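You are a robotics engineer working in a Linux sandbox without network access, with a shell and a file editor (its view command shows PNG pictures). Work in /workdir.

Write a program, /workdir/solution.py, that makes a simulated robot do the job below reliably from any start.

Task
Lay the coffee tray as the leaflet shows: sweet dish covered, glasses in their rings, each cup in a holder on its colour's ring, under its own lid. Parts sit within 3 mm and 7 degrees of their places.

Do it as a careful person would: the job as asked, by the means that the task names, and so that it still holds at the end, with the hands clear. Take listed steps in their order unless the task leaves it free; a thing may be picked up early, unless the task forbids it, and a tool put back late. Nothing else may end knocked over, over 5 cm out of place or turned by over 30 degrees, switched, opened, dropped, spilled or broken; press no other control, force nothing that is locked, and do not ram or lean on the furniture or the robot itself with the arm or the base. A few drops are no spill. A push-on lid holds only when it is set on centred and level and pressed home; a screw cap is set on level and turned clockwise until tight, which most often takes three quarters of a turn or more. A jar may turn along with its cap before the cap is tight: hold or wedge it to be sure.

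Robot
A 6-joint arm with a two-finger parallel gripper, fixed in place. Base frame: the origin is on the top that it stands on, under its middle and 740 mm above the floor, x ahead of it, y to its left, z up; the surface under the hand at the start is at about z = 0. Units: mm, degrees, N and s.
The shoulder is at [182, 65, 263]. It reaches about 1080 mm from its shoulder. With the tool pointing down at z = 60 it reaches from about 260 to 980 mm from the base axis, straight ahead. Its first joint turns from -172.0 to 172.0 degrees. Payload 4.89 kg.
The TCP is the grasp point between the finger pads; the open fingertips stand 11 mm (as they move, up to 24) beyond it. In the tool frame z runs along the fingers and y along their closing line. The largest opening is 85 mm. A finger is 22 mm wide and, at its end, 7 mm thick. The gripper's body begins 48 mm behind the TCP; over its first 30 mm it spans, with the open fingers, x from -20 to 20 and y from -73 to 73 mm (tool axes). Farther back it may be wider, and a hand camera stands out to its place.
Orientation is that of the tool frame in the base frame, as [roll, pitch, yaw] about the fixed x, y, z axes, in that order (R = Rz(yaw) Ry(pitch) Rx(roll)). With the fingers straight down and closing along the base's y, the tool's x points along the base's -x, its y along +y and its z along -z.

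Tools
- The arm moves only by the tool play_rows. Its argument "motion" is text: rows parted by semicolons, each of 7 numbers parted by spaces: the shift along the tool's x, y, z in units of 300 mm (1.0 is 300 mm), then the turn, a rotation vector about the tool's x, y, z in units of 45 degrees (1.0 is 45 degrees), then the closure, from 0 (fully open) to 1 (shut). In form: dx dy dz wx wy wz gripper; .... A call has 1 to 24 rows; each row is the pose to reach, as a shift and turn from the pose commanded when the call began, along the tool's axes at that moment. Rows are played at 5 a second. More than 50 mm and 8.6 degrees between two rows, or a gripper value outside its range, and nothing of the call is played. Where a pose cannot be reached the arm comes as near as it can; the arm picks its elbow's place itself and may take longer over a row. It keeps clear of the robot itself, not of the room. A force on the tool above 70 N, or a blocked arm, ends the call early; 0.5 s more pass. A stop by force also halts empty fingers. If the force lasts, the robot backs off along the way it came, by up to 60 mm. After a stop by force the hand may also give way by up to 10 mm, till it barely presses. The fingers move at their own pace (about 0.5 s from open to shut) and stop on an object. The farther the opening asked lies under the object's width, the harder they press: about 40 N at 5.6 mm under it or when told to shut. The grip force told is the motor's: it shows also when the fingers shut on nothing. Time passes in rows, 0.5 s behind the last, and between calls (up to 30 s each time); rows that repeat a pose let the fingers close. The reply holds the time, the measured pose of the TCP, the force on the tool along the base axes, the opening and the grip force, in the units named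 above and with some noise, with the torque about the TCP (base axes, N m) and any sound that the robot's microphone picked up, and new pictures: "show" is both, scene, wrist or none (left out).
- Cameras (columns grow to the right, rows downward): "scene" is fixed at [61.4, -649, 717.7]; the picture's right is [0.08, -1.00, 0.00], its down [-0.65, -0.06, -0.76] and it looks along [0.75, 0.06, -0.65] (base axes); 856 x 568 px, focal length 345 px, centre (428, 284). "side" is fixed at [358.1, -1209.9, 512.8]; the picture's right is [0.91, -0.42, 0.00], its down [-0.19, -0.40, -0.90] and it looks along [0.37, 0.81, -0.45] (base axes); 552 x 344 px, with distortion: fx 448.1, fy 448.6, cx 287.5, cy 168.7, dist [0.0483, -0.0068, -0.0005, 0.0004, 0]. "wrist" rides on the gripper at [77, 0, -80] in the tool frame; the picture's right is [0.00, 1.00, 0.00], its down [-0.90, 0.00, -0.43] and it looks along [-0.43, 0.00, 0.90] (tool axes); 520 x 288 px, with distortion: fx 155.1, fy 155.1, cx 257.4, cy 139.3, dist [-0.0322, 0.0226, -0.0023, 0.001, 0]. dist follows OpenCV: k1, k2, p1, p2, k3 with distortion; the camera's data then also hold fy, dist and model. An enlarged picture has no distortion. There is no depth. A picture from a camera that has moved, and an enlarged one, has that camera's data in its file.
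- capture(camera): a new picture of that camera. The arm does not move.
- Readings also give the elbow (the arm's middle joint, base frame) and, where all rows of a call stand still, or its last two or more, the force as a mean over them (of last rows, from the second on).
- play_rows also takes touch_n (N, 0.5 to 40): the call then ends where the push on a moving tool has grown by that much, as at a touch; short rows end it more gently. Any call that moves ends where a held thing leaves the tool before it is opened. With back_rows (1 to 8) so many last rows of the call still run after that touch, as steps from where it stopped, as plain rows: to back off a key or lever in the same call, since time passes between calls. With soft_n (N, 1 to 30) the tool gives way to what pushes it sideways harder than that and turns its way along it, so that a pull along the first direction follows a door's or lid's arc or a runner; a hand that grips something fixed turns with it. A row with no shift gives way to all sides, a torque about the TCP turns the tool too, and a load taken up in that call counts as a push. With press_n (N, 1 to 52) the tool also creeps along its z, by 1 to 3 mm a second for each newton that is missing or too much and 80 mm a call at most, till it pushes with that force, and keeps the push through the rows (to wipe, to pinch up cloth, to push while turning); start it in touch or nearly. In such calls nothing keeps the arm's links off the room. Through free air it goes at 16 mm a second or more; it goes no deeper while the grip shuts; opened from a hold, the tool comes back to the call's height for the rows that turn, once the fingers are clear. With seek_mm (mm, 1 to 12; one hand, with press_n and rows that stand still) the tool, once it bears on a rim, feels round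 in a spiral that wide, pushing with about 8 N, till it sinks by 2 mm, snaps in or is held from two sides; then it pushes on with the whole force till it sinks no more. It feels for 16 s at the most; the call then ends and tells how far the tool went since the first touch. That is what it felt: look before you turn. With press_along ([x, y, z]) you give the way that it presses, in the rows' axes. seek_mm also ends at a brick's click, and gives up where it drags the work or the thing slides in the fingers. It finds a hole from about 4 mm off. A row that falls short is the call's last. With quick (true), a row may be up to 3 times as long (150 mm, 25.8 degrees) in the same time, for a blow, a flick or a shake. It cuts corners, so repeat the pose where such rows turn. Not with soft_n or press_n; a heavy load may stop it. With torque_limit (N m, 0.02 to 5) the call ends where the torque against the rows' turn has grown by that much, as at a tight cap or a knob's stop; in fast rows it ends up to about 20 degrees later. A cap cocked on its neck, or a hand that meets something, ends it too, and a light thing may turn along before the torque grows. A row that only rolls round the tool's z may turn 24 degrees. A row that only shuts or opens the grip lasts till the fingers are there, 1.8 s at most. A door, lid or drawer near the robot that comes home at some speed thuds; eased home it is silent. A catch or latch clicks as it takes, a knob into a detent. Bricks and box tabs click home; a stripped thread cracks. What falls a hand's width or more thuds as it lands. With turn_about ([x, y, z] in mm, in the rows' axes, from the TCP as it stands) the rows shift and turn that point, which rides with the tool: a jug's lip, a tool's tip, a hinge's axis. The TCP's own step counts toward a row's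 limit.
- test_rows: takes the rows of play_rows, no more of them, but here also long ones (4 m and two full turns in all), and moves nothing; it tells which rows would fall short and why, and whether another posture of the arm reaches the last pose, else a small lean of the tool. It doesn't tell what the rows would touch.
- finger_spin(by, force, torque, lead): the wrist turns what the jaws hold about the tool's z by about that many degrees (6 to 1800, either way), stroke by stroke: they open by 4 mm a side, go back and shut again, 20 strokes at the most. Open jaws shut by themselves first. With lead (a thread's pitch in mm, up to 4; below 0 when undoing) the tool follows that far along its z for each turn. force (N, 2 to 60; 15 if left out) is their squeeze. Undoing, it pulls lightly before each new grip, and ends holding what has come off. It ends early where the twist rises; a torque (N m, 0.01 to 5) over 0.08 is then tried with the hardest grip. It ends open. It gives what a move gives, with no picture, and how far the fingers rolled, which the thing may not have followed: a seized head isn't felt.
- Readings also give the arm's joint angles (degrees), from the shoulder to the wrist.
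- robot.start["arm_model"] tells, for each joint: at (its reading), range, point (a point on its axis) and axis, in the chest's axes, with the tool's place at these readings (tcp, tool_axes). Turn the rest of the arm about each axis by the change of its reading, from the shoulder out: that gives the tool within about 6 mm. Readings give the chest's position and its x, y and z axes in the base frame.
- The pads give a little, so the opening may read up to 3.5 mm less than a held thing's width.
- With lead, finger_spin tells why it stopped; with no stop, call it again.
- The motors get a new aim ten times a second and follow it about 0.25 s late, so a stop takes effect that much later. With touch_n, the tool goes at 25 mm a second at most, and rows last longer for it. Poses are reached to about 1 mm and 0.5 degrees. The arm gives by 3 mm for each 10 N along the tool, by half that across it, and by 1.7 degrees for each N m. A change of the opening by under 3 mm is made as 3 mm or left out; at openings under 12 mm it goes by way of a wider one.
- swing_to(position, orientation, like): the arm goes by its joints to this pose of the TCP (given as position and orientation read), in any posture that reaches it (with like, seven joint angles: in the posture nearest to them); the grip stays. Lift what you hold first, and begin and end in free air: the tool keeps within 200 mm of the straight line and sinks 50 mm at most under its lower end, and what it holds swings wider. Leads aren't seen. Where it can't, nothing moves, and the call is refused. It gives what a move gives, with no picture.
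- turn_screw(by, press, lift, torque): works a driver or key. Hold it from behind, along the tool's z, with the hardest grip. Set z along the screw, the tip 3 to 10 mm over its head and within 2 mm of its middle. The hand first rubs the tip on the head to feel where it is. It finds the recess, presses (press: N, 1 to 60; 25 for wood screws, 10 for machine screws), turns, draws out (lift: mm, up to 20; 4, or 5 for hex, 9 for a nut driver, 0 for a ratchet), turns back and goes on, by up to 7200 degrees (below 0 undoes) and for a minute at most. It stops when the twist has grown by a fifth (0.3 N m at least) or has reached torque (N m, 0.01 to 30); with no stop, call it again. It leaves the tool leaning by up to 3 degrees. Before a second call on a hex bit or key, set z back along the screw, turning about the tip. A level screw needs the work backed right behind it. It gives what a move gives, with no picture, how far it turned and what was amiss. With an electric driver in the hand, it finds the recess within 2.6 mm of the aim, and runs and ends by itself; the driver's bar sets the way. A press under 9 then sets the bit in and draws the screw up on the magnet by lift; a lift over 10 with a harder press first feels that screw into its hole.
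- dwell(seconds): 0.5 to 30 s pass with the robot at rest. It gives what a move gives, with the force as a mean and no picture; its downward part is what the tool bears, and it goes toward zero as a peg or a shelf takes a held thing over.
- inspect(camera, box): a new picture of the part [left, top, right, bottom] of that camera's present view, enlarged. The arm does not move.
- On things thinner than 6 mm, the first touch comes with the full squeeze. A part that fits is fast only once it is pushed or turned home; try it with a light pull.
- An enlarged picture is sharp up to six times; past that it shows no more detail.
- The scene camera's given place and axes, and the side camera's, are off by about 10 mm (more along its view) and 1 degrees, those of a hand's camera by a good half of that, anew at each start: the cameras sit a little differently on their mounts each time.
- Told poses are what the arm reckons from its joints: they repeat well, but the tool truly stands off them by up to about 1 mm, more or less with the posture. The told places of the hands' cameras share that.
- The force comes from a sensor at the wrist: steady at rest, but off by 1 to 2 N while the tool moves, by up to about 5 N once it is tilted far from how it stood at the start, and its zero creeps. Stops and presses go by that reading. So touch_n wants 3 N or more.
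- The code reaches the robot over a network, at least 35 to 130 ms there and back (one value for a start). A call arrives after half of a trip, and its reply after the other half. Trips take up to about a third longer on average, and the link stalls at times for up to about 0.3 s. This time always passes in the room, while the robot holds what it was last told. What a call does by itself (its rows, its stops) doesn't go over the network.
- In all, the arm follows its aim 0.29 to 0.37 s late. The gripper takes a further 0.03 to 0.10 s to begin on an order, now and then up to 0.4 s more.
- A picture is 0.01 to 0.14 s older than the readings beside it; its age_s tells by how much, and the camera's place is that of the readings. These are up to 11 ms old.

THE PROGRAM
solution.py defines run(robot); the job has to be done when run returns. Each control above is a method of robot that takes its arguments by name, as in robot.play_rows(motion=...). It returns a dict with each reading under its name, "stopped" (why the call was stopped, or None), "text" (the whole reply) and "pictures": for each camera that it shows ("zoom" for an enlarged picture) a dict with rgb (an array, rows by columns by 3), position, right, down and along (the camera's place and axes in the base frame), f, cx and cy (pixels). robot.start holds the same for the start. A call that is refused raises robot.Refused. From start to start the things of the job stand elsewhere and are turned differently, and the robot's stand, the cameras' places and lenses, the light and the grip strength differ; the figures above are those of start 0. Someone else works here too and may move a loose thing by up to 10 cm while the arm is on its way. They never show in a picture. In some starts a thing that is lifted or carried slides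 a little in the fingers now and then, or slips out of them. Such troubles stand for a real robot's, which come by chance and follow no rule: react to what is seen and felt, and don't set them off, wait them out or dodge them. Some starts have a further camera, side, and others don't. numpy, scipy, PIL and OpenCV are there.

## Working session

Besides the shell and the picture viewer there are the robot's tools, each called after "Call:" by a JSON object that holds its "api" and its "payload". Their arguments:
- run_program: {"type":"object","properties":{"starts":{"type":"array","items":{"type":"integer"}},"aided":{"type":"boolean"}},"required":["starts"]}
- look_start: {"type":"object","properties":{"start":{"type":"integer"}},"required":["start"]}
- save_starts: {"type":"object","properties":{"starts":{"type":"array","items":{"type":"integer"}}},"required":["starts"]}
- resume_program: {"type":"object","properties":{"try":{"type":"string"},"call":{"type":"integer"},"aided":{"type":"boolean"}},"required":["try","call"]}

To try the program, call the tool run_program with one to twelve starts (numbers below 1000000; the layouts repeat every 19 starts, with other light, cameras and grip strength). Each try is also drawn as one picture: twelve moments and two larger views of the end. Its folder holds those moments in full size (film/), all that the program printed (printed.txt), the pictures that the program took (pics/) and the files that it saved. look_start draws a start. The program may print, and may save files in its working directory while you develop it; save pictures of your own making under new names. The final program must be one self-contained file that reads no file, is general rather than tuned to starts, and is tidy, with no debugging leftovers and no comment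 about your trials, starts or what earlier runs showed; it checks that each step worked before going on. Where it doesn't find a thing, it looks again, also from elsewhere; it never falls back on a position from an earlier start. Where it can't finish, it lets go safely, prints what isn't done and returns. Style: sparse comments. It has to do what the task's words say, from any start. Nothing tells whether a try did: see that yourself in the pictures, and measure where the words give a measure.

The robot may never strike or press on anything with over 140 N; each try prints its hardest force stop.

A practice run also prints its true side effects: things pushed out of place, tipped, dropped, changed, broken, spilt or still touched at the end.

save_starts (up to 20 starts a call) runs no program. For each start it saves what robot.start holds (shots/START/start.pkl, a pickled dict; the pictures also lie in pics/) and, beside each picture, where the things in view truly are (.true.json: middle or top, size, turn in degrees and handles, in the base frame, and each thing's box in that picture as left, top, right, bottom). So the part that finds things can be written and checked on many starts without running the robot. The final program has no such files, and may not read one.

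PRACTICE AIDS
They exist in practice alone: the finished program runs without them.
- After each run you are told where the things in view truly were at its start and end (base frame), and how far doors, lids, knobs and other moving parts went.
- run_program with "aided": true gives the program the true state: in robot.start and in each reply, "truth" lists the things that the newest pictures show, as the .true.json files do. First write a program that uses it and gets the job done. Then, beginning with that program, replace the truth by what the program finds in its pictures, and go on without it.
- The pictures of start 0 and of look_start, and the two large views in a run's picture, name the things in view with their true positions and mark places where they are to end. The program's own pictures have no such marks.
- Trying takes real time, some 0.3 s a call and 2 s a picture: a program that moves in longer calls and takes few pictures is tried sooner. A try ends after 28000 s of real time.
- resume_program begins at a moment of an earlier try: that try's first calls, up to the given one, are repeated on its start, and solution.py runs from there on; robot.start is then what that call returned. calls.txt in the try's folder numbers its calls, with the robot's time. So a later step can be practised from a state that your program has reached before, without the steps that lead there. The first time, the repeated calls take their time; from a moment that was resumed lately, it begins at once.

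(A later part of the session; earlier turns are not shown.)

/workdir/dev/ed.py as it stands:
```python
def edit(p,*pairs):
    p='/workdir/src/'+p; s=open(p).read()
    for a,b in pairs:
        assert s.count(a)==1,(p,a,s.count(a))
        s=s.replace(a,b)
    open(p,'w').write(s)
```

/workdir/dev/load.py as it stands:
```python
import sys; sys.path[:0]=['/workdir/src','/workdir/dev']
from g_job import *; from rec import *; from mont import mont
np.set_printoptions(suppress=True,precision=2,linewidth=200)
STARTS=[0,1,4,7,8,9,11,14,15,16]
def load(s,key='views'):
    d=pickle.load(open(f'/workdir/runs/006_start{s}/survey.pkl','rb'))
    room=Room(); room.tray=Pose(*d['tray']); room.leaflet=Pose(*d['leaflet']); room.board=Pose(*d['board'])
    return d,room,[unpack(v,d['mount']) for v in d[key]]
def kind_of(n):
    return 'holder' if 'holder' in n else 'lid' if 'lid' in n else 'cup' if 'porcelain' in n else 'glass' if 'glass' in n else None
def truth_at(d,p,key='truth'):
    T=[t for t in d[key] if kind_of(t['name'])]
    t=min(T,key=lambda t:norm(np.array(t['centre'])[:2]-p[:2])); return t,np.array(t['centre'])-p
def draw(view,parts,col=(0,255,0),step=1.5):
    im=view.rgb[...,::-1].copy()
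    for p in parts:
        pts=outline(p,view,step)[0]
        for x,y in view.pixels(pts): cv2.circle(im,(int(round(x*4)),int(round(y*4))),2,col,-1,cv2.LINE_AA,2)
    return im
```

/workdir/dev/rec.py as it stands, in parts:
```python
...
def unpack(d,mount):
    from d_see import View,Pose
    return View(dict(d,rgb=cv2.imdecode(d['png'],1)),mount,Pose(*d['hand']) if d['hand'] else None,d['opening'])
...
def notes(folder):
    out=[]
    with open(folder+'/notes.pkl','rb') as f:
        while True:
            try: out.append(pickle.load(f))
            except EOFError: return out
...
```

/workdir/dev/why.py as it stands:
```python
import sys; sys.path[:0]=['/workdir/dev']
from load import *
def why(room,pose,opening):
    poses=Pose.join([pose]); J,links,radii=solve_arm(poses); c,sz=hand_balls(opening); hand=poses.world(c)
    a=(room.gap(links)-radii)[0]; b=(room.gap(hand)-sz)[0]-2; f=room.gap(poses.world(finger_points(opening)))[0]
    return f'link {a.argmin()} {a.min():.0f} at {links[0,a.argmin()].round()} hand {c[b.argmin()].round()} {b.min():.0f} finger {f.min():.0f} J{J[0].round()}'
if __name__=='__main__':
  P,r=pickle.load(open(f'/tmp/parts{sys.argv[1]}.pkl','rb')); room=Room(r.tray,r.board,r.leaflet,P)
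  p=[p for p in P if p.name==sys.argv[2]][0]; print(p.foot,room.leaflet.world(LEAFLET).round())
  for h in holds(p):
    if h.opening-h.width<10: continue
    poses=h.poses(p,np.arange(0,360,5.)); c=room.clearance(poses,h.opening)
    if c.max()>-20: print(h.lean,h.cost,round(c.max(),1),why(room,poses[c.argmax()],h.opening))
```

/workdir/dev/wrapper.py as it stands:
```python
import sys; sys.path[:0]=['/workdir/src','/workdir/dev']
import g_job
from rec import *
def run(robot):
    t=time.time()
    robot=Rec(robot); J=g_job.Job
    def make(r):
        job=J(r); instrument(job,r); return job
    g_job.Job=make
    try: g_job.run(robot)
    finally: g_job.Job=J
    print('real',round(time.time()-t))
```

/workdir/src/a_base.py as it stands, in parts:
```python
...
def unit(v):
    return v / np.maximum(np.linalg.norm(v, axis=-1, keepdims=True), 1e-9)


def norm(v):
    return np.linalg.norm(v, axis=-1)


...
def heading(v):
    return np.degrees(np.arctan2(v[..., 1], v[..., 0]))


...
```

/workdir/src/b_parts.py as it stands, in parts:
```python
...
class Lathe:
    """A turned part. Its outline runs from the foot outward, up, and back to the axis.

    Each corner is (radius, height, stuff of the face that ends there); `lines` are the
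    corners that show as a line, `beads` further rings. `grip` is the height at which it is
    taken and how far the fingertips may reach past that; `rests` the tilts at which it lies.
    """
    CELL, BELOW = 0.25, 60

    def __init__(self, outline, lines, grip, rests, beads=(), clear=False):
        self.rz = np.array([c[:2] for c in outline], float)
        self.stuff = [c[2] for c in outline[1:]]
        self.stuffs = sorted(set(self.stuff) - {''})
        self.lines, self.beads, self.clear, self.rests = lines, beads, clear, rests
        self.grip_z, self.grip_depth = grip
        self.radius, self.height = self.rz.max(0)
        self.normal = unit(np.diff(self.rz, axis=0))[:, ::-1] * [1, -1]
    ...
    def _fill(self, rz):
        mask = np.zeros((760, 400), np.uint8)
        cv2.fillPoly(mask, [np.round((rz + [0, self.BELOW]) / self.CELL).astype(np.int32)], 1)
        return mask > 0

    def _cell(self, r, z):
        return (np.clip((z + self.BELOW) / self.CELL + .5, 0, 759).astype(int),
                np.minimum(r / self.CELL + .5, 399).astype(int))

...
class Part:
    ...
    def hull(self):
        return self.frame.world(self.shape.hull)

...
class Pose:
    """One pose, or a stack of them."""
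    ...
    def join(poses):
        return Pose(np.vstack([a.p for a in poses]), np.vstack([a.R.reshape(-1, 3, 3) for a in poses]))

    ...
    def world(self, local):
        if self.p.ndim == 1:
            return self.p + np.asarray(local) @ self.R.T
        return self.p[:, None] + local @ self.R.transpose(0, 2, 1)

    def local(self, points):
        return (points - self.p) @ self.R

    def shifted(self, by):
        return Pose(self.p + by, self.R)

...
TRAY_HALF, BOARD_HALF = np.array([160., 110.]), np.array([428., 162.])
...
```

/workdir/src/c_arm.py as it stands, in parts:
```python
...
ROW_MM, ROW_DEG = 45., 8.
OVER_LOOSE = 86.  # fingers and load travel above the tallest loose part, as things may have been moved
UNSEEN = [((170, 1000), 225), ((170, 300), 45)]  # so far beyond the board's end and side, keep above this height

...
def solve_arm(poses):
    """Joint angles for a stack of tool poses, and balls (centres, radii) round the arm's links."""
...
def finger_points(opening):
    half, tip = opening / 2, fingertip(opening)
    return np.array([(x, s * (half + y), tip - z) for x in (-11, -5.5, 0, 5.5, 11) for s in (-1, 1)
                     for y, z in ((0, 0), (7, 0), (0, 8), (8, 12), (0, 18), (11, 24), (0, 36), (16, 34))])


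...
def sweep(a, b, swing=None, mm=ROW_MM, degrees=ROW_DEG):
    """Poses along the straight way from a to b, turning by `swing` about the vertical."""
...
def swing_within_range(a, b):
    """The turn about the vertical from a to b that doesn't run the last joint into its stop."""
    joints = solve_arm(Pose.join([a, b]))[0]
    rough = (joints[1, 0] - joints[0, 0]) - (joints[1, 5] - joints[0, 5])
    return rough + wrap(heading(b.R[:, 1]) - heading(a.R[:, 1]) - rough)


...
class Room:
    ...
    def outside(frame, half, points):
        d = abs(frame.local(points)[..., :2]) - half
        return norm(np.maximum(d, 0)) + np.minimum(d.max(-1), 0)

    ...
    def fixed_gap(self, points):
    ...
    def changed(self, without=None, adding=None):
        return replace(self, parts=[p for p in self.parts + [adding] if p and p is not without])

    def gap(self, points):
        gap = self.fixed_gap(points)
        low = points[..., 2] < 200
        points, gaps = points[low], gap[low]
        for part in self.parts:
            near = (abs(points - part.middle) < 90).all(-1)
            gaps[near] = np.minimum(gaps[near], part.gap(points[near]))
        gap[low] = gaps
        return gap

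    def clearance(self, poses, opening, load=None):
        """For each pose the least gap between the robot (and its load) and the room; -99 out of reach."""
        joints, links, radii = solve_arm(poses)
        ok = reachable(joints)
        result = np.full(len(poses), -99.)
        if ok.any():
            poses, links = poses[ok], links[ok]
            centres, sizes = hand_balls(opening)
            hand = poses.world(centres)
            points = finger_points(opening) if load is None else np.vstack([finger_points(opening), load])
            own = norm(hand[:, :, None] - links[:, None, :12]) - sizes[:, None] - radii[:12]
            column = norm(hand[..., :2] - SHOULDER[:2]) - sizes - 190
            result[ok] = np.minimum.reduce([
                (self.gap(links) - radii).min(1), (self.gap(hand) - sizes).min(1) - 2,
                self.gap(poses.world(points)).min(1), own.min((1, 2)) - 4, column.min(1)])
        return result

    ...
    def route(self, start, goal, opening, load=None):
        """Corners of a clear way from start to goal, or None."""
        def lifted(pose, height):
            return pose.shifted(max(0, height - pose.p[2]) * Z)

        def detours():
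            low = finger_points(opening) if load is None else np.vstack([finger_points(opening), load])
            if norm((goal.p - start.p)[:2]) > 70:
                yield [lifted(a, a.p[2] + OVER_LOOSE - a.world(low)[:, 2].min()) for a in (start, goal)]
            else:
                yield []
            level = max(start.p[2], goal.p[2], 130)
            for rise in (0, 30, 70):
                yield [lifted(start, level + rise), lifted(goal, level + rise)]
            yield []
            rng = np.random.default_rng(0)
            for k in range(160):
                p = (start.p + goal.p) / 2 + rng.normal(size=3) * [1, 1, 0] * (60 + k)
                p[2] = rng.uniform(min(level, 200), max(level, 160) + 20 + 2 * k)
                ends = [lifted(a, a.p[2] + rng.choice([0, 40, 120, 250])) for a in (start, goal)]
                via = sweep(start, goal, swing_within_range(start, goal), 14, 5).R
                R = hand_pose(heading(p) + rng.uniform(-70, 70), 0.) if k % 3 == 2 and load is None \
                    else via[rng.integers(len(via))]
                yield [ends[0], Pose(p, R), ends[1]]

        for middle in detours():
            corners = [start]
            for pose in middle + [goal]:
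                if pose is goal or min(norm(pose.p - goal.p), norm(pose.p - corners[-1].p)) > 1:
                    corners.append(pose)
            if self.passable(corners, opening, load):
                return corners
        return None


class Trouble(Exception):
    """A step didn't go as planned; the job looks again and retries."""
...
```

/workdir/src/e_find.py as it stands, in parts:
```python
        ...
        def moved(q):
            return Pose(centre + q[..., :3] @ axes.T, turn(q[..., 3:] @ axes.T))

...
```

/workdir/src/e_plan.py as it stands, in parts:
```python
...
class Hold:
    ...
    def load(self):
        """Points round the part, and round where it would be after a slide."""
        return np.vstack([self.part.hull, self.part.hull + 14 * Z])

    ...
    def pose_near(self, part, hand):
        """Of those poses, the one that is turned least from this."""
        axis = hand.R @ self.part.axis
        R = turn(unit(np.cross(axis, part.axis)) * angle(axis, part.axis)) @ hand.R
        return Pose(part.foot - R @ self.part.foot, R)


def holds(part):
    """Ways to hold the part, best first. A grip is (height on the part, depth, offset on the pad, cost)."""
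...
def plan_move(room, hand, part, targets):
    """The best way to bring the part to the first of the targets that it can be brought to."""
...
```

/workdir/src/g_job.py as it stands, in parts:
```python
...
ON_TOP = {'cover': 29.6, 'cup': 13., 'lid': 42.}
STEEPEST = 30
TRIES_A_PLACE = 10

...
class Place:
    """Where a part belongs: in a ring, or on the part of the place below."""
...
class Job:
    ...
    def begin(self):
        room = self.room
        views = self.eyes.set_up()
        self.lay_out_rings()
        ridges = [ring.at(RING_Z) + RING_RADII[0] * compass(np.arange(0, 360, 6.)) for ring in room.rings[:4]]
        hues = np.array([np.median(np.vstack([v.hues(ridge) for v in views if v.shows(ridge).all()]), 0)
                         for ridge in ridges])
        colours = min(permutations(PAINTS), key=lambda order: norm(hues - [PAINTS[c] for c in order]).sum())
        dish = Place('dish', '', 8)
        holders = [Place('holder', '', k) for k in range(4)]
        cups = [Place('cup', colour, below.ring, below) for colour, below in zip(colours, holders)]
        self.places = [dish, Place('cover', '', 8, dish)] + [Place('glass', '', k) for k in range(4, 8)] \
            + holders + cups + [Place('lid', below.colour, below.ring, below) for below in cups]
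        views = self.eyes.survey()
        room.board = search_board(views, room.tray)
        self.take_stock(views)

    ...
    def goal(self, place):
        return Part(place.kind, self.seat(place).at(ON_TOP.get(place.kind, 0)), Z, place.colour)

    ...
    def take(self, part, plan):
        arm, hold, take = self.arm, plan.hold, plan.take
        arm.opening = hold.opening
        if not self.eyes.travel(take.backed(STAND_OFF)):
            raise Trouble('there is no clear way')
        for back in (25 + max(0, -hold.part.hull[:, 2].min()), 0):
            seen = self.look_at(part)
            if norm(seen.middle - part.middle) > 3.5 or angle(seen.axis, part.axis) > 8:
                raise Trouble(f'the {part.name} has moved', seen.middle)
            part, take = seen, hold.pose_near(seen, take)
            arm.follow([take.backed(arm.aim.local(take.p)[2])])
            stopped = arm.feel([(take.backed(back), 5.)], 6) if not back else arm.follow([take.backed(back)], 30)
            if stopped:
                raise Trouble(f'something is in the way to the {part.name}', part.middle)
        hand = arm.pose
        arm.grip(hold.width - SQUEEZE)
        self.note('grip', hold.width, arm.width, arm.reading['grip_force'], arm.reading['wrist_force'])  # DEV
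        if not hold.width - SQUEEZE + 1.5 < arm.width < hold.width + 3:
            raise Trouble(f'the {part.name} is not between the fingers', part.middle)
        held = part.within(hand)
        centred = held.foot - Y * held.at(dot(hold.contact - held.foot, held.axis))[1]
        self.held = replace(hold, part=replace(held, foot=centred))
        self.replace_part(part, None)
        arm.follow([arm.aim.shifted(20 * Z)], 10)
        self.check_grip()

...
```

Call:
{"api": "run_program", "payload": {"starts": [22,24,25,29]}}

```text
start 22: the program ran to its end; ended at 955 s after 658 calls; force stops 0; side effects: none; picture: runs/028_start22/film.png
truly, at the start (base frame, mm): coffee tray middle [725.0, -315.0, 19.0], turned 45.0 degrees; cup holder middle [519.0, -410.0, 35.0], turned -132.0 degrees; blue porcelain cup middle [871.0, -31.0, 36.0], turned 45.0 degrees; blue cup lid middle [662.0, -610.0, 34.0], turned -135.0 degrees; small water glass middle [513.0, -507.0, 45.0], turned 160.0 degrees; cup holder middle [1010.0, -181.0, 35.0], turned 130.0 degrees; red porcelain cup middle [414.0, -456.0, 36.0], turned 161.0 degrees; red cup lid middle [938.0, -219.0, 34.0], turned 45.0 degrees; small water glass middle [344.0, -501.0, 45.0], turned -137.0 degrees; cup holder middle [444.0, -585.0, 35.0], turned 45.0 degrees; green porcelain cup middle [1037.0, -94.0, 36.0], turned -134.0 degrees; green cup lid middle [482.0, -660.0, 34.0], turned -74.0 degrees; small water glass middle [810.0, -92.0, 45.0], turned 45.0 degrees; cup holder middle [874.0, -156.0, 35.0], turned 45.0 degrees; yellow porcelain cup middle [707.0, -552.0, 36.0], turned 25.0 degrees; yellow cup lid middle [987.0, -34.0, 34.0], turned 172.0 degrees
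truly, at the end (base frame, mm): coffee tray middle [725.0, -315.0, 19.0], turned 45.0 degrees; cup holder middle [691.0, -440.0, 39.0], turned -125.0 degrees; blue porcelain cup middle [691.0, -439.0, 53.0], turned 16.0 degrees; blue cup lid middle [690.0, -440.0, 93.0], turned -127.0 degrees; small water glass middle [595.0, -345.0, 49.0], turned 163.0 degrees; cup holder middle [850.0, -281.0, 39.0], turned 59.0 degrees; red porcelain cup middle [743.0, -387.0, 53.0], turned -170.0 degrees; red cup lid middle [743.0, -386.0, 93.0], turned 30.0 degrees; small water glass middle [756.0, -186.0, 49.0], turned -93.0 degrees; cup holder middle [796.0, -333.0, 39.0], turned 30.0 degrees; green porcelain cup middle [796.0, -334.0, 53.0], turned -147.0 degrees; green cup lid middle [797.0, -333.0, 93.0], turned -44.0 degrees; small water glass middle [648.0, -292.0, 49.0], turned 37.0 degrees; cup holder middle [744.0, -387.0, 39.0], turned 52.0 degrees; yellow porcelain cup middle [850.0, -280.0, 53.0], turned 46.0 degrees; yellow cup lid middle [849.0, -281.0, 93.0], turned 157.0 degrees
stopped in row 5: the held thing left the tool; the commanded pose is now the measured one
the holder slipped out
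there is no way to take the cover
there is no way to take the cover
there is no way to take the cover
there is no way to take the cover
there is no way to take the cover
there is no way to take the cover
there is no way to take the cover
there is no way to take the cover
the glass is not where it was
stopped in row 3: the held thing left the tool; the commanded pose is now the measured one
the holder slipped out
not done: cover
real 913

start 24: the program ran to its end; ended at 1306 s after 1025 calls; force stops 0; side effects: cs lid green on the floor; picture: runs/028_start24/film.png
truly, at the start (base frame, mm): coffee tray middle [654.0, -315.0, 19.0], turned 45.0 degrees; cup holder middle [384.0, -467.0, 35.0], turned 65.0 degrees; blue porcelain cup middle [813.0, -38.0, 36.0], turned 31.0 degrees; blue cup lid middle [478.0, -492.0, 34.0], turned -17.0 degrees; small water glass middle [629.0, -588.0, 45.0], turned -49.0 degrees; cup holder middle [985.0, -204.0, 35.0], turned 138.0 degrees; red porcelain cup middle [728.0, -471.0, 36.0], turned -55.0 degrees; red cup lid middle [869.0, -202.0, 34.0], turned 31.0 degrees; small water glass middle [288.0, -525.0, 45.0], turned -70.0 degrees; cup holder middle [373.0, -585.0, 35.0], turned 45.0 degrees; green porcelain cup middle [908.0, -286.0, 36.0], turned 173.0 degrees; green cup lid middle [457.0, -678.0, 34.0], turned 76.0 degrees; small water glass middle [740.0, -92.0, 45.0], turned 45.0 degrees; cup holder middle [803.0, -156.0, 35.0], turned 45.0 degrees; yellow porcelain cup middle [566.0, -638.0, 36.0], turned 84.0 degrees; yellow cup lid middle [853.0, -363.0, 34.0], turned 125.0 degrees
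truly, at the end (base frame, mm): coffee tray middle [654.0, -315.0, 19.0], turned 45.0 degrees; cup holder middle [620.0, -440.0, 39.0], turned 87.0 degrees; blue porcelain cup middle [620.0, -440.0, 53.0], turned -7.0 degrees; blue cup lid middle [619.0, -440.0, 93.0], turned -2.0 degrees; small water glass middle [526.0, -345.0, 49.0], turned -41.0 degrees; cup holder middle [726.0, -334.0, 39.0], turned 145.0 degrees; red porcelain cup middle [673.0, -386.0, 53.0], turned -55.0 degrees; red cup lid middle [673.0, -386.0, 93.0], turned 8.0 degrees; small water glass middle [685.0, -185.0, 49.0], turned -9.0 degrees; cup holder middle [779.0, -281.0, 39.0], turned 90.0 degrees; green porcelain cup middle [726.0, -334.0, 53.0], turned 166.0 degrees; green cup lid middle [644.0, -676.0, -718.0], turned -2.0 degrees; small water glass middle [577.0, -292.0, 49.0], turned 23.0 degrees; cup holder middle [674.0, -387.0, 39.0], turned 30.0 degrees; yellow porcelain cup middle [779.0, -282.0, 53.0], turned 114.0 degrees; yellow cup lid middle [779.0, -282.0, 93.0], turned 125.0 degrees
stopped in row 11: the held thing left the tool; the commanded pose is now the measured one
the green lid slipped out
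no green lid is to be seen
no green lid is to be seen
no green lid is to be seen
no green lid is to be seen
no green lid is to be seen
no green lid is to be seen
no green lid is to be seen
no green lid is to be seen
no green lid is to be seen
not done: green lid
real 1339

start 25: the program ran to its end; ended at 661 s after 465 calls; force stops 0; side effects: none; picture: runs/028_start25/film.png
truly, at the start (base frame, mm): coffee tray middle [689.0, -279.0, 19.0], turned 45.0 degrees; cup holder middle [467.0, -365.0, 35.0], turned 45.0 degrees; blue porcelain cup middle [943.0, -260.0, 36.0], turned -71.0 degrees; blue cup lid middle [486.0, -513.0, 34.0], turned 172.0 degrees; small water glass middle [431.0, -441.0, 45.0], turned -152.0 degrees; cup holder middle [897.0, -187.0, 35.0], turned 104.0 degrees; red porcelain cup middle [530.0, -429.0, 36.0], turned 45.0 degrees; red cup lid middle [857.0, -24.0, 34.0], turned -99.0 degrees; small water glass middle [367.0, -542.0, 45.0], turned -4.0 degrees; cup holder middle [588.0, -472.0, 35.0], turned -28.0 degrees; green porcelain cup middle [981.0, 15.0, 36.0], turned 63.0 degrees; green cup lid middle [457.0, -634.0, 34.0], turned 137.0 degrees; small water glass middle [775.0, -57.0, 45.0], turned 45.0 degrees; cup holder middle [839.0, -120.0, 35.0], turned 45.0 degrees; yellow porcelain cup middle [576.0, -607.0, 36.0], turned 28.0 degrees; yellow cup lid middle [1041.0, -181.0, 34.0], turned 179.0 degrees
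truly, at the end (base frame, mm): coffee tray middle [689.0, -279.0, 19.0], turned 45.0 degrees; cup holder middle [708.0, -351.0, 39.0], turned 105.0 degrees; blue porcelain cup middle [655.0, -404.0, 53.0], turned -92.0 degrees; blue cup lid middle [655.0, -403.0, 93.0], turned -174.0 degrees; small water glass middle [560.0, -310.0, 49.0], turned -137.0 degrees; cup holder middle [762.0, -299.0, 39.0], turned 43.0 degrees; red porcelain cup middle [709.0, -351.0, 53.0], turned 61.0 degrees; red cup lid middle [709.0, -352.0, 93.0], turned -129.0 degrees; small water glass middle [720.0, -151.0, 49.0], turned 41.0 degrees; cup holder middle [655.0, -405.0, 39.0], turned -21.0 degrees; green porcelain cup middle [761.0, -299.0, 53.0], turned 41.0 degrees; green cup lid middle [761.0, -299.0, 93.0], turned 174.0 degrees; small water glass middle [613.0, -256.0, 49.0], turned 45.0 degrees; cup holder middle [814.0, -245.0, 39.0], turned 38.0 degrees; yellow porcelain cup middle [814.0, -245.0, 53.0], turned 57.0 degrees; yellow cup lid middle [814.0, -245.0, 93.0], turned 171.0 degrees
the tray is laid
real 693

start 29: the program ran to its end; ended at 679 s after 481 calls; force stops 0; side effects: none; picture: runs/028_start29/film.png
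truly, at the start (base frame, mm): coffee tray middle [583.0, -315.0, 19.0], turned 45.0 degrees; cup holder middle [372.0, -522.0, 35.0], turned 48.0 degrees; blue porcelain cup middle [694.0, -18.0, 36.0], turned -145.0 degrees; blue cup lid middle [406.0, -727.0, 34.0], turned 170.0 degrees; small water glass middle [261.0, -472.0, 45.0], turned 147.0 degrees; cup holder middle [852.0, -268.0, 35.0], turned 138.0 degrees; red porcelain cup middle [357.0, -400.0, 36.0], turned 62.0 degrees; red cup lid middle [798.0, -347.0, 34.0], turned -87.0 degrees; small water glass middle [472.0, -638.0, 45.0], turned 80.0 degrees; cup holder middle [502.0, -552.0, 35.0], turned 13.0 degrees; green porcelain cup middle [777.0, 19.0, 36.0], turned 71.0 degrees; green cup lid middle [306.0, -619.0, 34.0], turned 40.0 degrees; small water glass middle [669.0, -92.0, 45.0], turned 45.0 degrees; cup holder middle [733.0, -156.0, 35.0], turned 45.0 degrees; yellow porcelain cup middle [238.0, -548.0, 36.0], turned 152.0 degrees; yellow cup lid middle [793.0, -95.0, 34.0], turned 45.0 degrees
truly, at the end (base frame, mm): coffee tray middle [583.0, -315.0, 19.0], turned 45.0 degrees; cup holder middle [708.0, -281.0, 39.0], turned 85.0 degrees; blue porcelain cup middle [550.0, -439.0, 53.0], turned 178.0 degrees; blue cup lid middle [549.0, -440.0, 93.0], turned -179.0 degrees; small water glass middle [454.0, -344.0, 49.0], turned 171.0 degrees; cup holder middle [655.0, -334.0, 39.0], turned 69.0 degrees; red porcelain cup middle [601.0, -387.0, 53.0], turned 84.0 degrees; red cup lid middle [600.0, -386.0, 93.0], turned -102.0 degrees; small water glass middle [614.0, -186.0, 49.0], turned 116.0 degrees; cup holder middle [550.0, -440.0, 39.0], turned 21.0 degrees; green porcelain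 cup middle [654.0, -334.0, 53.0], turned 42.0 degrees; green cup lid middle [654.0, -334.0, 93.0], turned 78.0 degrees; small water glass middle [507.0, -292.0, 49.0], turned 23.0 degrees; cup holder middle [601.0, -387.0, 39.0], turned 38.0 degrees; yellow porcelain cup middle [708.0, -281.0, 53.0], turned -156.0 degrees; yellow cup lid middle [708.0, -281.0, 93.0], turned 30.0 degrees
the blue lid is not where it was
the tray is laid
real 713
```

```bash
cd /workdir && grep -n '^!!' runs/028_*/log.txt | cut -c1-260; grep -n -E '^(MOVE|stock|TROUBLE)' runs/028_start22/log.txt | cut -c1-130 | head -40; grep -n -A12 'MOVE green lid' runs/028_start24/log.txt | cut -c1-150; grep -B6 'TROUBLE' runs/028_start29/log.txt | cut -c1-150
```

```text
runs/028_start22/log.txt:52:!! 123 stopped in row 5: the held thing left the tool; the commanded pose is now the measured one [969.3, -216.2, 144.4] [1.4, -0.2, -0.8] 47.6
runs/028_start22/log.txt:245:!! 407 the forearm leant on something, up to 9 N [965.5, -146.0, 44.5] [0.4, -1.3, -0.4] 68.7
runs/028_start22/log.txt:246:!! 408 the forearm leant on something, up to 11 N [965.7, -145.8, 45.3] [0.2, -0.8, 3.0] 53.2
runs/028_start22/log.txt:248:!! 409 stopped in row 3: the held thing left the tool; the commanded pose is now the measured one [964.9, -145.4, 62.6] [0.8, -1.5, -0.6] 45.6
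runs/028_start24/log.txt:235:!! 418 heard: thud | stopped in row 11: the held thing left the tool; the commanded pose is now the measured one [622.5, -483.5, 199.6] [0.5, -0.2, 0.4] 4.8
runs/028_start24/log.txt:237:!! 419 heard: thud, thud [622.5, -483.7, 199.5] [0.2, -0.4, 0.4] 4.8
19:stock 18 {} #72 t75
21:MOVE dish [592.5 -690.3 12.0] 0.00 lean 0.00 cost 0.00 True #72 t75
34:MOVE green cup [1036.7 -93.7 12.0] 0.00 lean 21.00 cost 3.00 False #93 t134
46:MOVE holder [1009.2 -180.7 12.0] 0.00 lean 21.00 cost 3.00 False #113 t162
53:TROUBLE stopped in row 5: the held thing left the tool; the commanded pose is now the measured one #123 t177
62:stock 18 {} #136 t188
63:TROUBLE there is no way to take the cover #136 t188
69:stock 18 {} #148 t209
70:TROUBLE there is no way to take the cover #148 t209
78:stock 18 {} #159 t224
79:TROUBLE there is no way to take the cover #159 t224
87:stock 18 {} #171 t243
88:TROUBLE there is no way to take the cover #171 t243
97:stock 18 {} #183 t260
98:TROUBLE there is no way to take the cover #183 t260
104:stock 18 {} #199 t288
105:TROUBLE there is no way to take the cover #199 t288
111:stock 18 {} #213 t307
112:TROUBLE there is no way to take the cover #213 t307
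120:stock 18 {} #224 t322
121:TROUBLE there is no way to take the cover #224 t322
129:stock 18 {} #236 t341
131:MOVE glass [511.8 -506.7 12.0] 0.00 lean 0.00 cost 0.00 True #236 t341
136:TROUBLE the glass is not where it was #241 t350
149:stock 18 {} #253 t361
151:MOVE glass [572.1 -477.2 12.0] 0.00 lean 0.00 cost 0.00 True #253 t361
164:MOVE glass [809.5 -92.4 12.0] 0.00 lean 0.00 cost 0.00 True #274 t389
177:MOVE glass [931.3 30.5 12.0] 0.00 lean 0.00 cost 0.00 True #295 t415
190:MOVE glass [342.5 -500.5 12.0] 0.00 lean 0.00 cost 0.00 True #316 t444
203:MOVE holder [517.8 -409.6 12.0] 0.00 lean 0.00 cost 0.00 True #337 t474
216:MOVE holder [873.8 -156.0 12.0] 0.00 lean 0.00 cost 0.00 True #358 t501
229:MOVE holder [443.2 -585.6 12.0] 0.00 lean 0.00 cost 0.00 True #379 t528
242:MOVE holder [987.9 -162.0 28.1] 75.45 lean 30.00 cost 3.20 True #400 t558
249:TROUBLE stopped in row 3: the held thing left the tool; the commanded pose is now the measured one #409 t573
263:stock 18 {} #432 t612
265:MOVE holder [973.7 -151.4 28.2] 76.93 lean 40.00 cost 1.60 False #432 t612
275:MOVE holder [520.4 -449.6 12.0] 0.00 lean 0.00 cost 0.00 True #453 t651
288:MOVE blue cup [870.6 -30.9 12.0] 0.00 lean 0.00 cost 0.00 True #474 t680
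301:MOVE red cup [412.4 -455.8 12.0] 0.00 lean 0.00 cost 0.00 True #495 t708
314:MOVE green cup [606.0 -517.1 12.0] 0.00 lean 0.00 cost 0.00 True #517 t748
229:MOVE green lid [459.2 -678.5 12.0] 0.00 lean 0.00 cost 0.00 True #408 t609
230-  refit green lid 0.65 0.66 [0.2 -0.1 -0.8] 0.68 #410 t613
231-look green lid [-0.9 -0.3 0.0] 0.00 0.65 #410 t613
232-  refit green lid 0.64 0.65 [0.2 -0.1 -0.4] 0.32 #413 t615
233-look green lid [-0.1 0.3 0.0] 0.00 0.64 #413 t615
234-grip 13.80 13.70 30.00 [0.4 -0.1 0.7] #416 t620
235-!! 418 heard: thud | stopped in row 11: the held thing left the tool; the commanded pose is now the measured one [622.5, -483.5, 199.6] [0.5, -0.2
236-TROUBLE stopped in row 11: the held thing left the tool; the commanded pose is now the measured one #418 t624
237-!! 419 heard: thud, thud [622.5, -483.7, 199.5] [0.2, -0.4, 0.4] 4.8
238-  refit blue lid 0.80 0.80 [0.0 0.1 -0.6] 0.99 #430 t634
239-  refit red lid 0.61 0.64 [0.9 0.7 -2.7] 0.71 #430 t634
240-  refit cover 0.50 0.51 [0.2 0.5 -0.9] 0.62 #430 t634
241-  refit green cup 0.70 0.70 [-0.3 0.1 0.1] 0.96 #430 t634

MOVE blue lid [406.6 -728.0 12.0] 0.00 lean 0.00 cost 0.00 True #366 t513
  refit blue lid 0.67 0.69 [-0.1 0.2 0.4] 0.78 #368 t517
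look blue lid [-0.2 0.0 0.0] 0.00 0.67 #368 t517
  refit blue lid 0.12 0.18 [-0.4 0.6 -0.1] 9.56 #371 t520
look blue lid [0.8 9.5 0.2] 9.56 0.18 #371 t520
TROUBLE the blue lid is not where it was #371 t520
```

View /workdir/runs/028_start22/film.png

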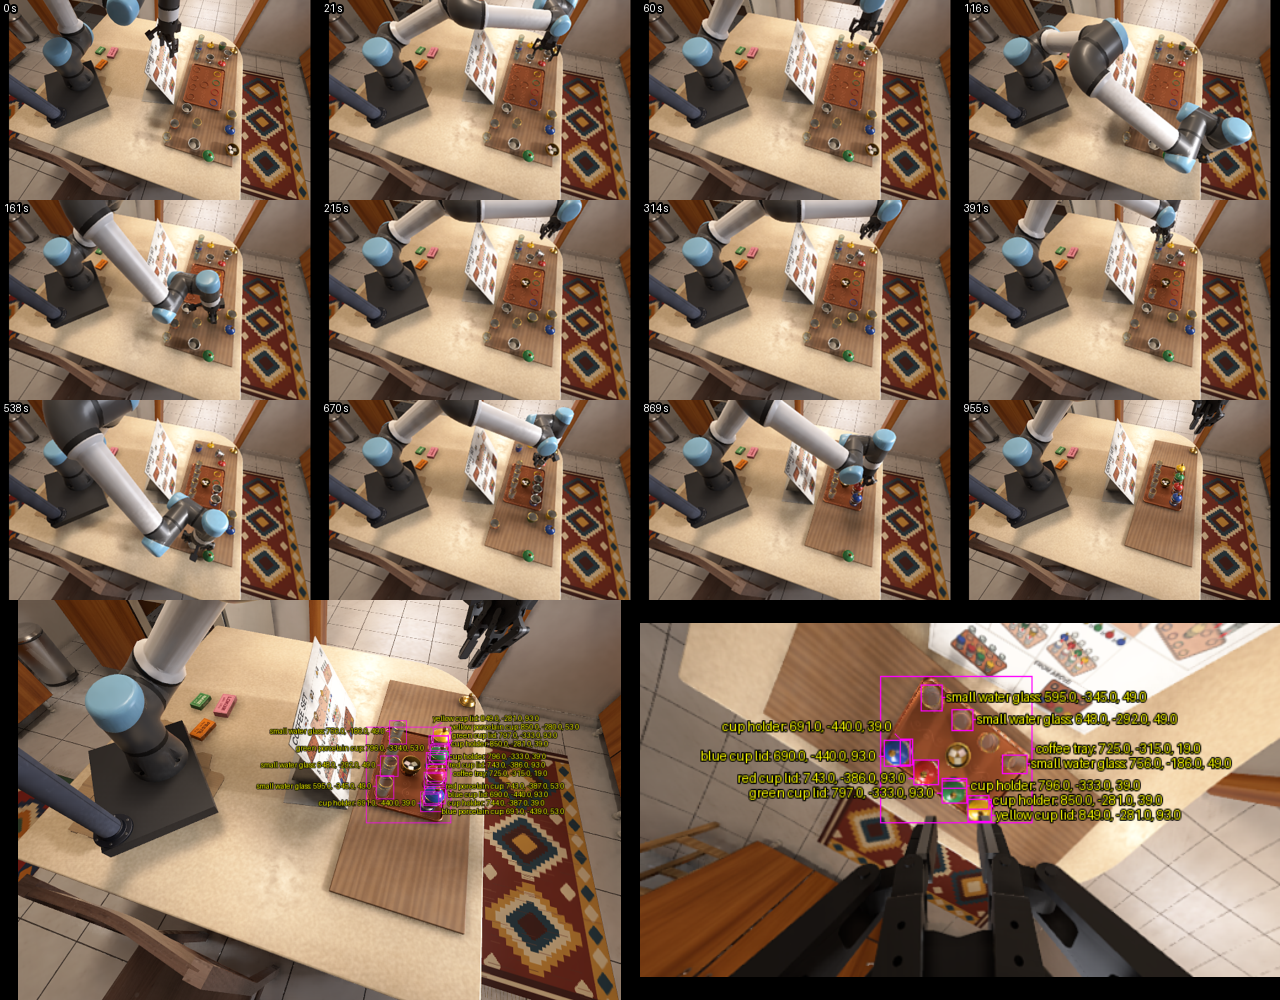

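```bash
cd /workdir && cat > /tmp/w.py <<'E'
import sys; sys.path[:0]=['/workdir/dev']
from why import *
N=notes('runs/028_start22')
n=[n for n in N if n['n']==93 and n['words'][0].endswith('MOVE')][0]; room=n['room']
print('leaflet',room.leaflet.p,heading(room.leaflet.R[:,0]),room.leaflet.world(LEAFLET).round(), 'in tray',room.tray.local(room.leaflet.p))
p=[p for p in room.parts if p.kind=='cover'][0]; print(p.foot,norm(p.foot),p.tilt)
bare=replace(room,parts=[p])
for h in holds(p):
    if h.opening-h.width<10: continue
    poses=h.poses(p,np.arange(0,360,2.5)); c=bare.clearance(poses,h.opening)
    if c.max()>-25: print(h.lean,h.cost,round(c.max(),1),why(bare,poses[c.argmax()],h.opening))
for n in N:
    if n['n'] in (402,403,404,405) and n['views']:
        v=unpack(n['views'][0],n['mount']); print(n['n'],v.hand.p)
        last=v.hand
pose=Pose(np.array([965.5,-146,44.5]),last.R); print(why(room,pose,68)); 
J,links,radii=solve_arm(Pose.join([pose])); print((room.fixed_gap(links)-radii).round(), room.leaflet.local(links[0]).round()[:10])
E
python /tmp/w.py; python - <<'E'
import sys; sys.path[:0]=['/workdir/dev']
from load import *
import glob
for r in sorted(glob.glob('runs/02[168]_*')):
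    with open(r+'/notes.pkl','rb') as f: n=pickle.load(f)
    room=n['room']; print(r[5:],room.tray.p.round(),'leaflet',room.leaflet.p.round(1),round(heading(room.leaflet.R[:,0]),1),'rel',room.tray.local(room.leaflet.p).round(1)[:2],'board',room.tray.local(room.board.p).round(1)[:2])
E
```

```text
leaflet [ 602.59 -168.48    0.  ] 54.65653903345281 [[ 481. -340.    0.]
 [ 724.    3.    0.]
 [ 603.   89.  258.]
 [ 360. -254.  258.]] in tray [ 18.18 190.11 -16.  ]
[1103.15 -157.06   12.  ] 1114.3362319297794 0.0
42.0 7.5 -24.5 link 10 -25 at [466. -20. 299.] hand [  7. -24. -21.] 30 finger 4 J[-19.  85.  24. 150.  79. -12.]
-42.0 8.0 -24.5 link 10 -25 at [466. -20. 299.] hand [ -7. -24. -21.] 30 finger 4 J[-19.  85.  24. 150.  79. 168.]
49.0 8.5 -23.3 link 10 -23 at [466. -23. 303.] hand [ 82.   0. -92.] 15 finger 3 J[-19.  84.  30. 162.  78. -11.]
-49.0 9.0 -23.3 link 10 -23 at [466. -23. 303.] hand [ -7. -24. -21.] 30 finger 3 J[-19.  84.  30. 162.  78. 169.]
42.0 11.0 -22.8 link 10 -23 at [466. -20. 302.] hand [ 82.   0. -92.] 26 finger -1 J[-19.  84.  26. 151.  79. -12.]
-42.0 11.5 -22.8 link 10 -23 at [466. -20. 302.] hand [  7. -24. -21.] 28 finger -1 J[-19.  84.  26. 151.  79. 168.]
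49.0 12.0 -23.9 link 9 -24 at [498. -93. 295.] hand [ 82.   0. -92.] 8 finger -2 J[-19.  84.  31. 163.  78. -11.]
-49.0 12.5 -23.9 link 9 -24 at [498. -93. 295.] hand [  7. -24. -21.] 27 finger -2 J[-19.  84.  31. 163.  78. 169.]
402 [ 916.1 -109.7  101.3]
405 [ 937.3 -125.    75.4]
link 24 27 at [738. -21. 126.] hand [ -7.  58. -34.] 1 finger 12 J[ -13.   69.   64.  177.  107. -162.]
[[ 47.  35.  37.  46.  56.  65.  74.  84.  65.  75.  82.  89. 219. 229. 225. 209. 192. 176. 159. 147.  53.  55.  61.  44.  27.  83. 140. 135. 120.  86.]] [[  2. 122. 359.]
 [ 12.  95. 332.]
 [ 23.  69. 305.]
 [ 34.  42. 278.]
 [ 45.  16. 251.]
 [ 55. -10. 224.]
 [ 66. -37. 197.]
 [ 77. -63. 170.]
 [-15. 158. 396.]
 [ 31. 177. 396.]]
021_start1 [ 549. -280.   16.] leaflet [ 444.8 -171.2    0. ] 46.2 rel [  3.1 151.1] board [  0.5 -23.5]
021_start11 [ 654. -315.   16.] leaflet [ 542.1 -195.4    0. ] 43.4 rel [  5.4 163.6] board [ -0.5 -22.3]
021_start8 [ 725. -316.   16.] leaflet [ 604.7 -163.9    0. ] 52.6 rel [ 22.2 192.5] board [  1.  -22.8]
021_start9 [ 637. -311.   16.] leaflet [ 437.4 -306.7    0. ] 86.8 rel [  4.1 199.2] board [  0.7 -21.4]
026_start14 [ 655. -244.   16.] leaflet [ 543.7 -127.     0. ] 44.3 rel [  4.5 160.7] board [ -0.4 -23.1]
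026_start15 [ 725. -244.   16.] leaflet [ 618.1 -139.7    0. ] 44.1 rel [ -1.8 149. ] board [  0.6 -22.8]
026_start16 [ 691. -351.   16.] leaflet [ 569.1 -221.1    0. ] 45.8 rel [  6.3 178.2] board [ -0.2 -22.2]
026_start30 [ 654. -315.   16.] leaflet [ 541.9 -195.9    0. ] 43.0 rel [  5.3 163.1] board [ -0.3 -23.3]
028_start22 [ 724. -316.   16.] leaflet [ 602.6 -168.5    0. ] 54.7 rel [ 18.2 190.1] board [  0.5 -22.9]
028_start24 [ 656. -316.   16.] leaflet [ 549.3 -211.     0. ] 45.1 rel [ -0.6 149.6] board [  0.  -23.1]
028_start25 [ 692. -279.   16.] leaflet [ 585.6 -175.5    0. ] 44.7 rel [ -1.3 148.4] board [  0.5 -23.4]
028_start29 [ 585. -316.   16.] leaflet [ 475.4 -194.1    0. ] 44.9 rel [  8.9 163.7] board [ -0.1 -21.8]
```

```bash
cd /workdir && grep '^held' runs/02[168]*/log.txt | sed 's/[][]//g' | awk '{d=sqrt($7*$7+$8*$8+$9*$9); if((d>3.5||$10>4)&&$11>$5+0.05)print}' | cut -c6-; sed -n '242,249p' runs/028_start22/log.txt; cat > /tmp/w.py <<'E'
import sys; sys.path[:0]=['/workdir/dev']
from why import *
N=notes('runs/028_start22')
for n in N:
    if n['n'] in (402,405) and n['views']:
        v=unpack(n['views'][0],n['mount']); last=v.hand; room=n['room']; print(n['n'],v.hand.p,[(p.foot,p.axis) for p in n['parts']])
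pose=Pose(np.array([965.5,-146,44.5]),last.R); print(why(room,pose,68)); 
J,links,radii=solve_arm(Pose.join([pose])); print((room.gap(links)-radii).round()); print(links[0,20:25].round(),[p.foot.round() for p in room.parts if p.kind=='glass'])
N=notes('runs/028_start24')
n=[n for n in N if n['n']==408 and n['words'][0].endswith('MOVE')][0]; room=n['room']
p=[p for p in room.parts if p.name=='green lid'][0]; cup=[p for p in room.parts if p.name=='green cup'][0]
v=unpack([m for m in N if m['n']==413][0]['views'][0],n['mount'])
plan=plan_move(room,v.hand,p,[(Part('lid',cup.at(42),Z,'green'),30)]); h=plan.hold; bare=room.changed(without=p)
a=plan.take.shifted(20*Z); b=plan.put.shifted(46*Z-unit(plan.put.R[:,0]*[1,1,0])*24); print(a.p,b.p)
for z in (130,150,170,190):
    way=sweep(a.shifted((z-a.p[2])*Z),b.shifted((z-b.p[2])*Z),None,30); print(z,bare.clearance(way,h.width,h.load).round())
E
python /tmp/w.py
```

```text
021_start8/log.txt:held -0.9 0.0 0.0 0.45 free -4.1 1.8 2.0 4.98 0.61 #327 t477
021_start9/log.txt:held -0.9 0.9 0.0 0.53 free -1.7 1.0 -3.2 4.41 0.70 #83 t112
026_start16/log.txt:held 1.3 -0.3 -0.0 0.16 free 3.5 -0.2 -5.2 5.65 0.61 #358 t511
026_start16/log.txt:held 3.5 -1.7 -0.0 0.19 free -6.0 1.5 -4.9 2.95 0.57 #428 t596
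026_start16/log.txt:held 0.3 0.0 0.0 0.51 free 5.4 -1.3 -2.0 3.54 0.61 #431 t602
026_start16/log.txt:held -6.1 0.2 -0.0 0.47 free -0.4 -1.4 -3.9 2.42 0.59 #503 t691
MOVE holder [987.9 -162.0 28.1] 75.45 lean 30.00 cost 3.20 True #400 t558
look holder [-0.2 -0.4 1.9] 76.51 0.52 #402 t564
look holder [0.5 -0.0 -0.1] 76.39 0.54 #405 t566
!! 407 the forearm leant on something, up to 9 N [965.5, -146.0, 44.5] [0.4, -1.3, -0.4] 68.7
!! 408 the forearm leant on something, up to 11 N [965.7, -145.8, 45.3] [0.2, -0.8, 3.0] 53.2
grip 54.89 53.20 23.30 [0.2 -0.8 3.0] #408 t572
!! 409 stopped in row 3: the held thing left the tool; the commanded pose is now the measured one [964.9, -145.4, 62.6] [0.8, -1.5, -0.6] 45.6
TROUBLE stopped in row 3: the held thing left the tool; the commanded pose is now the measured one #409 t573
402 [ 916.1 -109.7  101.3] [(array([ 987.93, -162.03,   28.09]), array([-0.78,  0.58,  0.25])), (array([ 987.7 , -162.46,   29.97]), array([-0.78,  0.59,  0.23]))]
405 [ 937.3 -125.    75.4] [(array([ 987.7 , -162.46,   29.97]), array([-0.78,  0.59,  0.23])), (array([ 988.22, -162.51,   29.88]), array([-0.78,  0.58,  0.24]))]
link 24 27 at [738. -21. 126.] hand [ -7. -44. -28.] 13 finger 7 J[ -13.   69.   64.  177.  107. -162.]
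[[ 47.  35.  37.  46.  56.  65.  74.  84.  65.  75.  82.  89. 219. 229. 225. 209. 192. 176. 159. 147.  53.  55.  61.  44.  27.  83. 140. 135. 120.  86.]]
[[ 718. -159.  149.]
 [ 726. -125.  149.]
 [ 738.  -75.  149.]
 [ 750.  -24.  149.]
 [ 738.  -21.  126.]] [array([ 594., -345.,   16.]), array([ 647., -292.,   16.]), array([ 702., -239.,   16.]), array([ 754., -185.,   16.])]
[ 459.18 -678.48   84.98] [ 750.98 -331.82  169.98]
130 [ 51.  51.  51.  51.  51.  51.  39.  13.  -8. -14.  -8. -13. -14.  -8. -14. -14.]
150 [ 71.  71.  71.  71.  71.  67.  40.  16.  -1. -10.  -4.  -9. -12.  -1.   6.   6.]
170 [91. 91. 91. 91. 91. 73. 49. 29. 10. -1.  6. -1. -4. 10. 26. 26.]
190 [110. 111. 111. 111. 111.  83.  62.  38.  20.  11.  18.  12.   7.  20.  39.  46.]
```

```bash
cd /workdir && python - <<'E'
import sys,re; sys.path[:0]=['dev']
from ed import edit
edit('b_parts.py',
("    CELL, BELOW = 0.25, 60\n","    CELL, BELOW, CELLS = 0.25, 100, (1080, 520)\n"),
("np.zeros((760, 400), np.uint8)","np.zeros(self.CELLS, np.uint8)"),
("self.CELL + .5, 0, 759)","self.CELL + .5, 0, self.CELLS[0] - 1)"),
("self.CELL + .5, 399)","self.CELL + .5, self.CELLS[1] - 1)"))
edit('c_arm.py',
("OVER_LOOSE = 86.  # fingers and load travel above the tallest loose part, as things may have been moved\n",""),
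('''    def gap(self, points):
        gap = self.fixed_gap(points)
        low = points[..., 2] < 200
        points, gaps = points[low], gap[low]
        for part in self.parts:
            near = (abs(points - part.middle) < 90).all(-1)
            gaps[near] = np.minimum(gaps[near], part.gap(points[near]))
''','''    def gap(self, points, reach=60, berth=0):
        """How far the points are from anything. Parts count within `reach`, and as larger by `berth`."""
        gap = self.fixed_gap(points)
        low = points[..., 2] < 120 + reach
        points, gaps = points[low], gap[low]
        for part in self.parts:
            near = (abs(points - part.middle) < 35 + reach).all(-1)
            gaps[near] = np.minimum(gaps[near], part.gap(points[near]) - berth)
'''),
("(self.gap(links) - radii).min(1), (self.gap(hand) - sizes).min(1) - 2,","(self.gap(links, 100, 8) - radii).min(1), (self.gap(hand) - sizes).min(1) - 2,"),
("self.gap(poses.world(points)).min(1),","self.gap(poses.world(points), 25).min(1),"),
('''        """Corners of a clear way from start to goal, or None."""
        def lifted(pose, height):
            return pose.shifted(max(0, height - pose.p[2]) * Z)

        def detours():
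            low = finger_points(opening) if load is None else np.vstack([finger_points(opening), load])
            if norm((goal.p - start.p)[:2]) > 70:
                yield [lifted(a, a.p[2] + OVER_LOOSE - a.world(low)[:, 2].min()) for a in (start, goal)]
            else:
                yield []
            level''','''        """Corners of a clear way from start to goal, or None.

        It passes above the tallest loose part, as things may have been moved. A load goes no higher
        than it must, and by way of the board's middle line, where a fall would do the least harm.
        """
        low = finger_points(opening) if load is None else np.vstack([finger_points(opening), load])
        tops = [p.hull[:, 2].max() for p in self.parts if self.outside(self.tray, TRAY_HALF, p.foot) > 0]
        straight = sweep(start, goal, swing_within_range(start, goal), 14, 5)

        def lifted(pose, height):
            return pose.shifted(max(0, height - pose.p[2]) * Z)

        def over_loose(pose, rise=0):
            top = 80 if load is None else max(tops + [50])
            return lifted(pose, pose.p[2] + top + 5 + rise - pose.world(low)[:, 2].min())

        def detours():
            length = norm((goal.p - start.p)[:2])
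            if load is not None and length > 120:
                half = straight[len(straight) // 2]
                half = Pose(np.r_[half.p[:2], 0], half.R)
                inward = -np.clip(self.board.local(half.p)[1], -length / 3, length / 3) * self.board.R[:, 1]
                for rise, share in product(range(0, 70, 16), (1, .5, 0)):
                    yield [over_loose(a, rise) for a in (start, half.shifted(share * inward), goal)]
            yield [over_loose(start), over_loose(goal)] if length > 70 else []
            level'''),
('''                via = sweep(start, goal, swing_within_range(start, goal), 14, 5).R
''',''),
("else via[rng.integers(len(via))]","else straight.R[rng.integers(len(straight))]"))
edit('e_plan.py',("self.part.hull + 14 * Z","self.part.hull + 8 * Z"))
edit('g_job.py',
('''        holders = [Place('holder', '', k) for k in range(4)]
        cups = [Place('cup', colour, below.ring, below) for colour, below in zip(colours, holders)]
        self.places = [dish, Place('cover', '', 8, dish)] + [Place('glass', '', k) for k in range(4, 8)] \\
''','''        holders = [Place('holder', '', k) for k in INNER_FIRST]
        cups = [Place('cup', colours[below.ring], below.ring, below) for below in holders]
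        self.places = [dish, Place('cover', '', 8, dish)] + [Place('glass', '', 4 + k) for k in INNER_FIRST] \\
'''),
("STEEPEST = 30\n","INNER_FIRST = (1, 2, 0, 3)\nSTEEPEST = 30\n"),
('''            part, take = seen, hold.pose_near(seen, take)
''','''            part, take = seen, hold.pose_near(seen, take)
            if self.room.clearance(Pose.join([take]), hold.opening).min() < -.5:
                raise Trouble(f'there is no room for the hand to take the {part.name}')
'''))
E
cat dev/tplan.py | head -40; cp dev/wrapper.py solution.py
```

```text
import sys; sys.path[:0]=['/workdir/dev']
from load import *
cv2.setNumThreads(1)
for s in map(int,sys.argv[1:]):
    P,r=pickle.load(open(f'/tmp/parts{s}.pkl','rb')); room=Room(r.tray,r.board,r.leaflet,P)
    hand=Pose(room.tray.p+300*Z,hand_pose(0.,0.)); tray=room.tray; out=[]
    ring=lambda k:tray.world(RINGS[k]*[1,1,0])
    order=[('dish','',8,0),('cover','',8,29.1)]+[('glass','',k,0) for k in range(4,8)]+[('holder','',k,0) for k in range(4)]+[('cup',c,k,11.3) for k,c in enumerate(PAINTS)]+[('lid',c,k,54.2) for k,c in enumerate(PAINTS)]
    done=[]; T=time.time()
    for kind,c,k,lift in order:
        for attempt in range(4):
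            C=sorted([p for p in room.parts if p.kind==kind and p.colour==c and p not in done],key=lambda p:(p.tilt>8,norm(p.foot-ring(k))))
            p=C[0]; goal=replace(p,foot=ring(k)+lift*Z,axis=Z); t=time.time()
            from itertools import chain
            pl=plan_move(room,hand,p,chain([(goal,30)],((x,180) for x in free_spots(room,p))))
            if pl is None: out.append(f'{p.name} FAIL'); break
            if pl.hold.lean or pl.target is not goal or pl.hold.cost: out.append(f"{p.name}(t{p.tilt:.0f}) lean {pl.hold.lean:.0f} c{pl.hold.cost:.1f}"+('' if pl.target is goal else f' ->spot t{pl.target.tilt:.0f}')+(f' {time.time()-t:.0f}s' if time.time()-t>3 else ''))
            room=room.changed(p,pl.target); hand=pl.put
            if pl.target is goal: done.append(goal); break
    print(s,'%.0fs'%(time.time()-T),'; '.join(out),flush=True)
```

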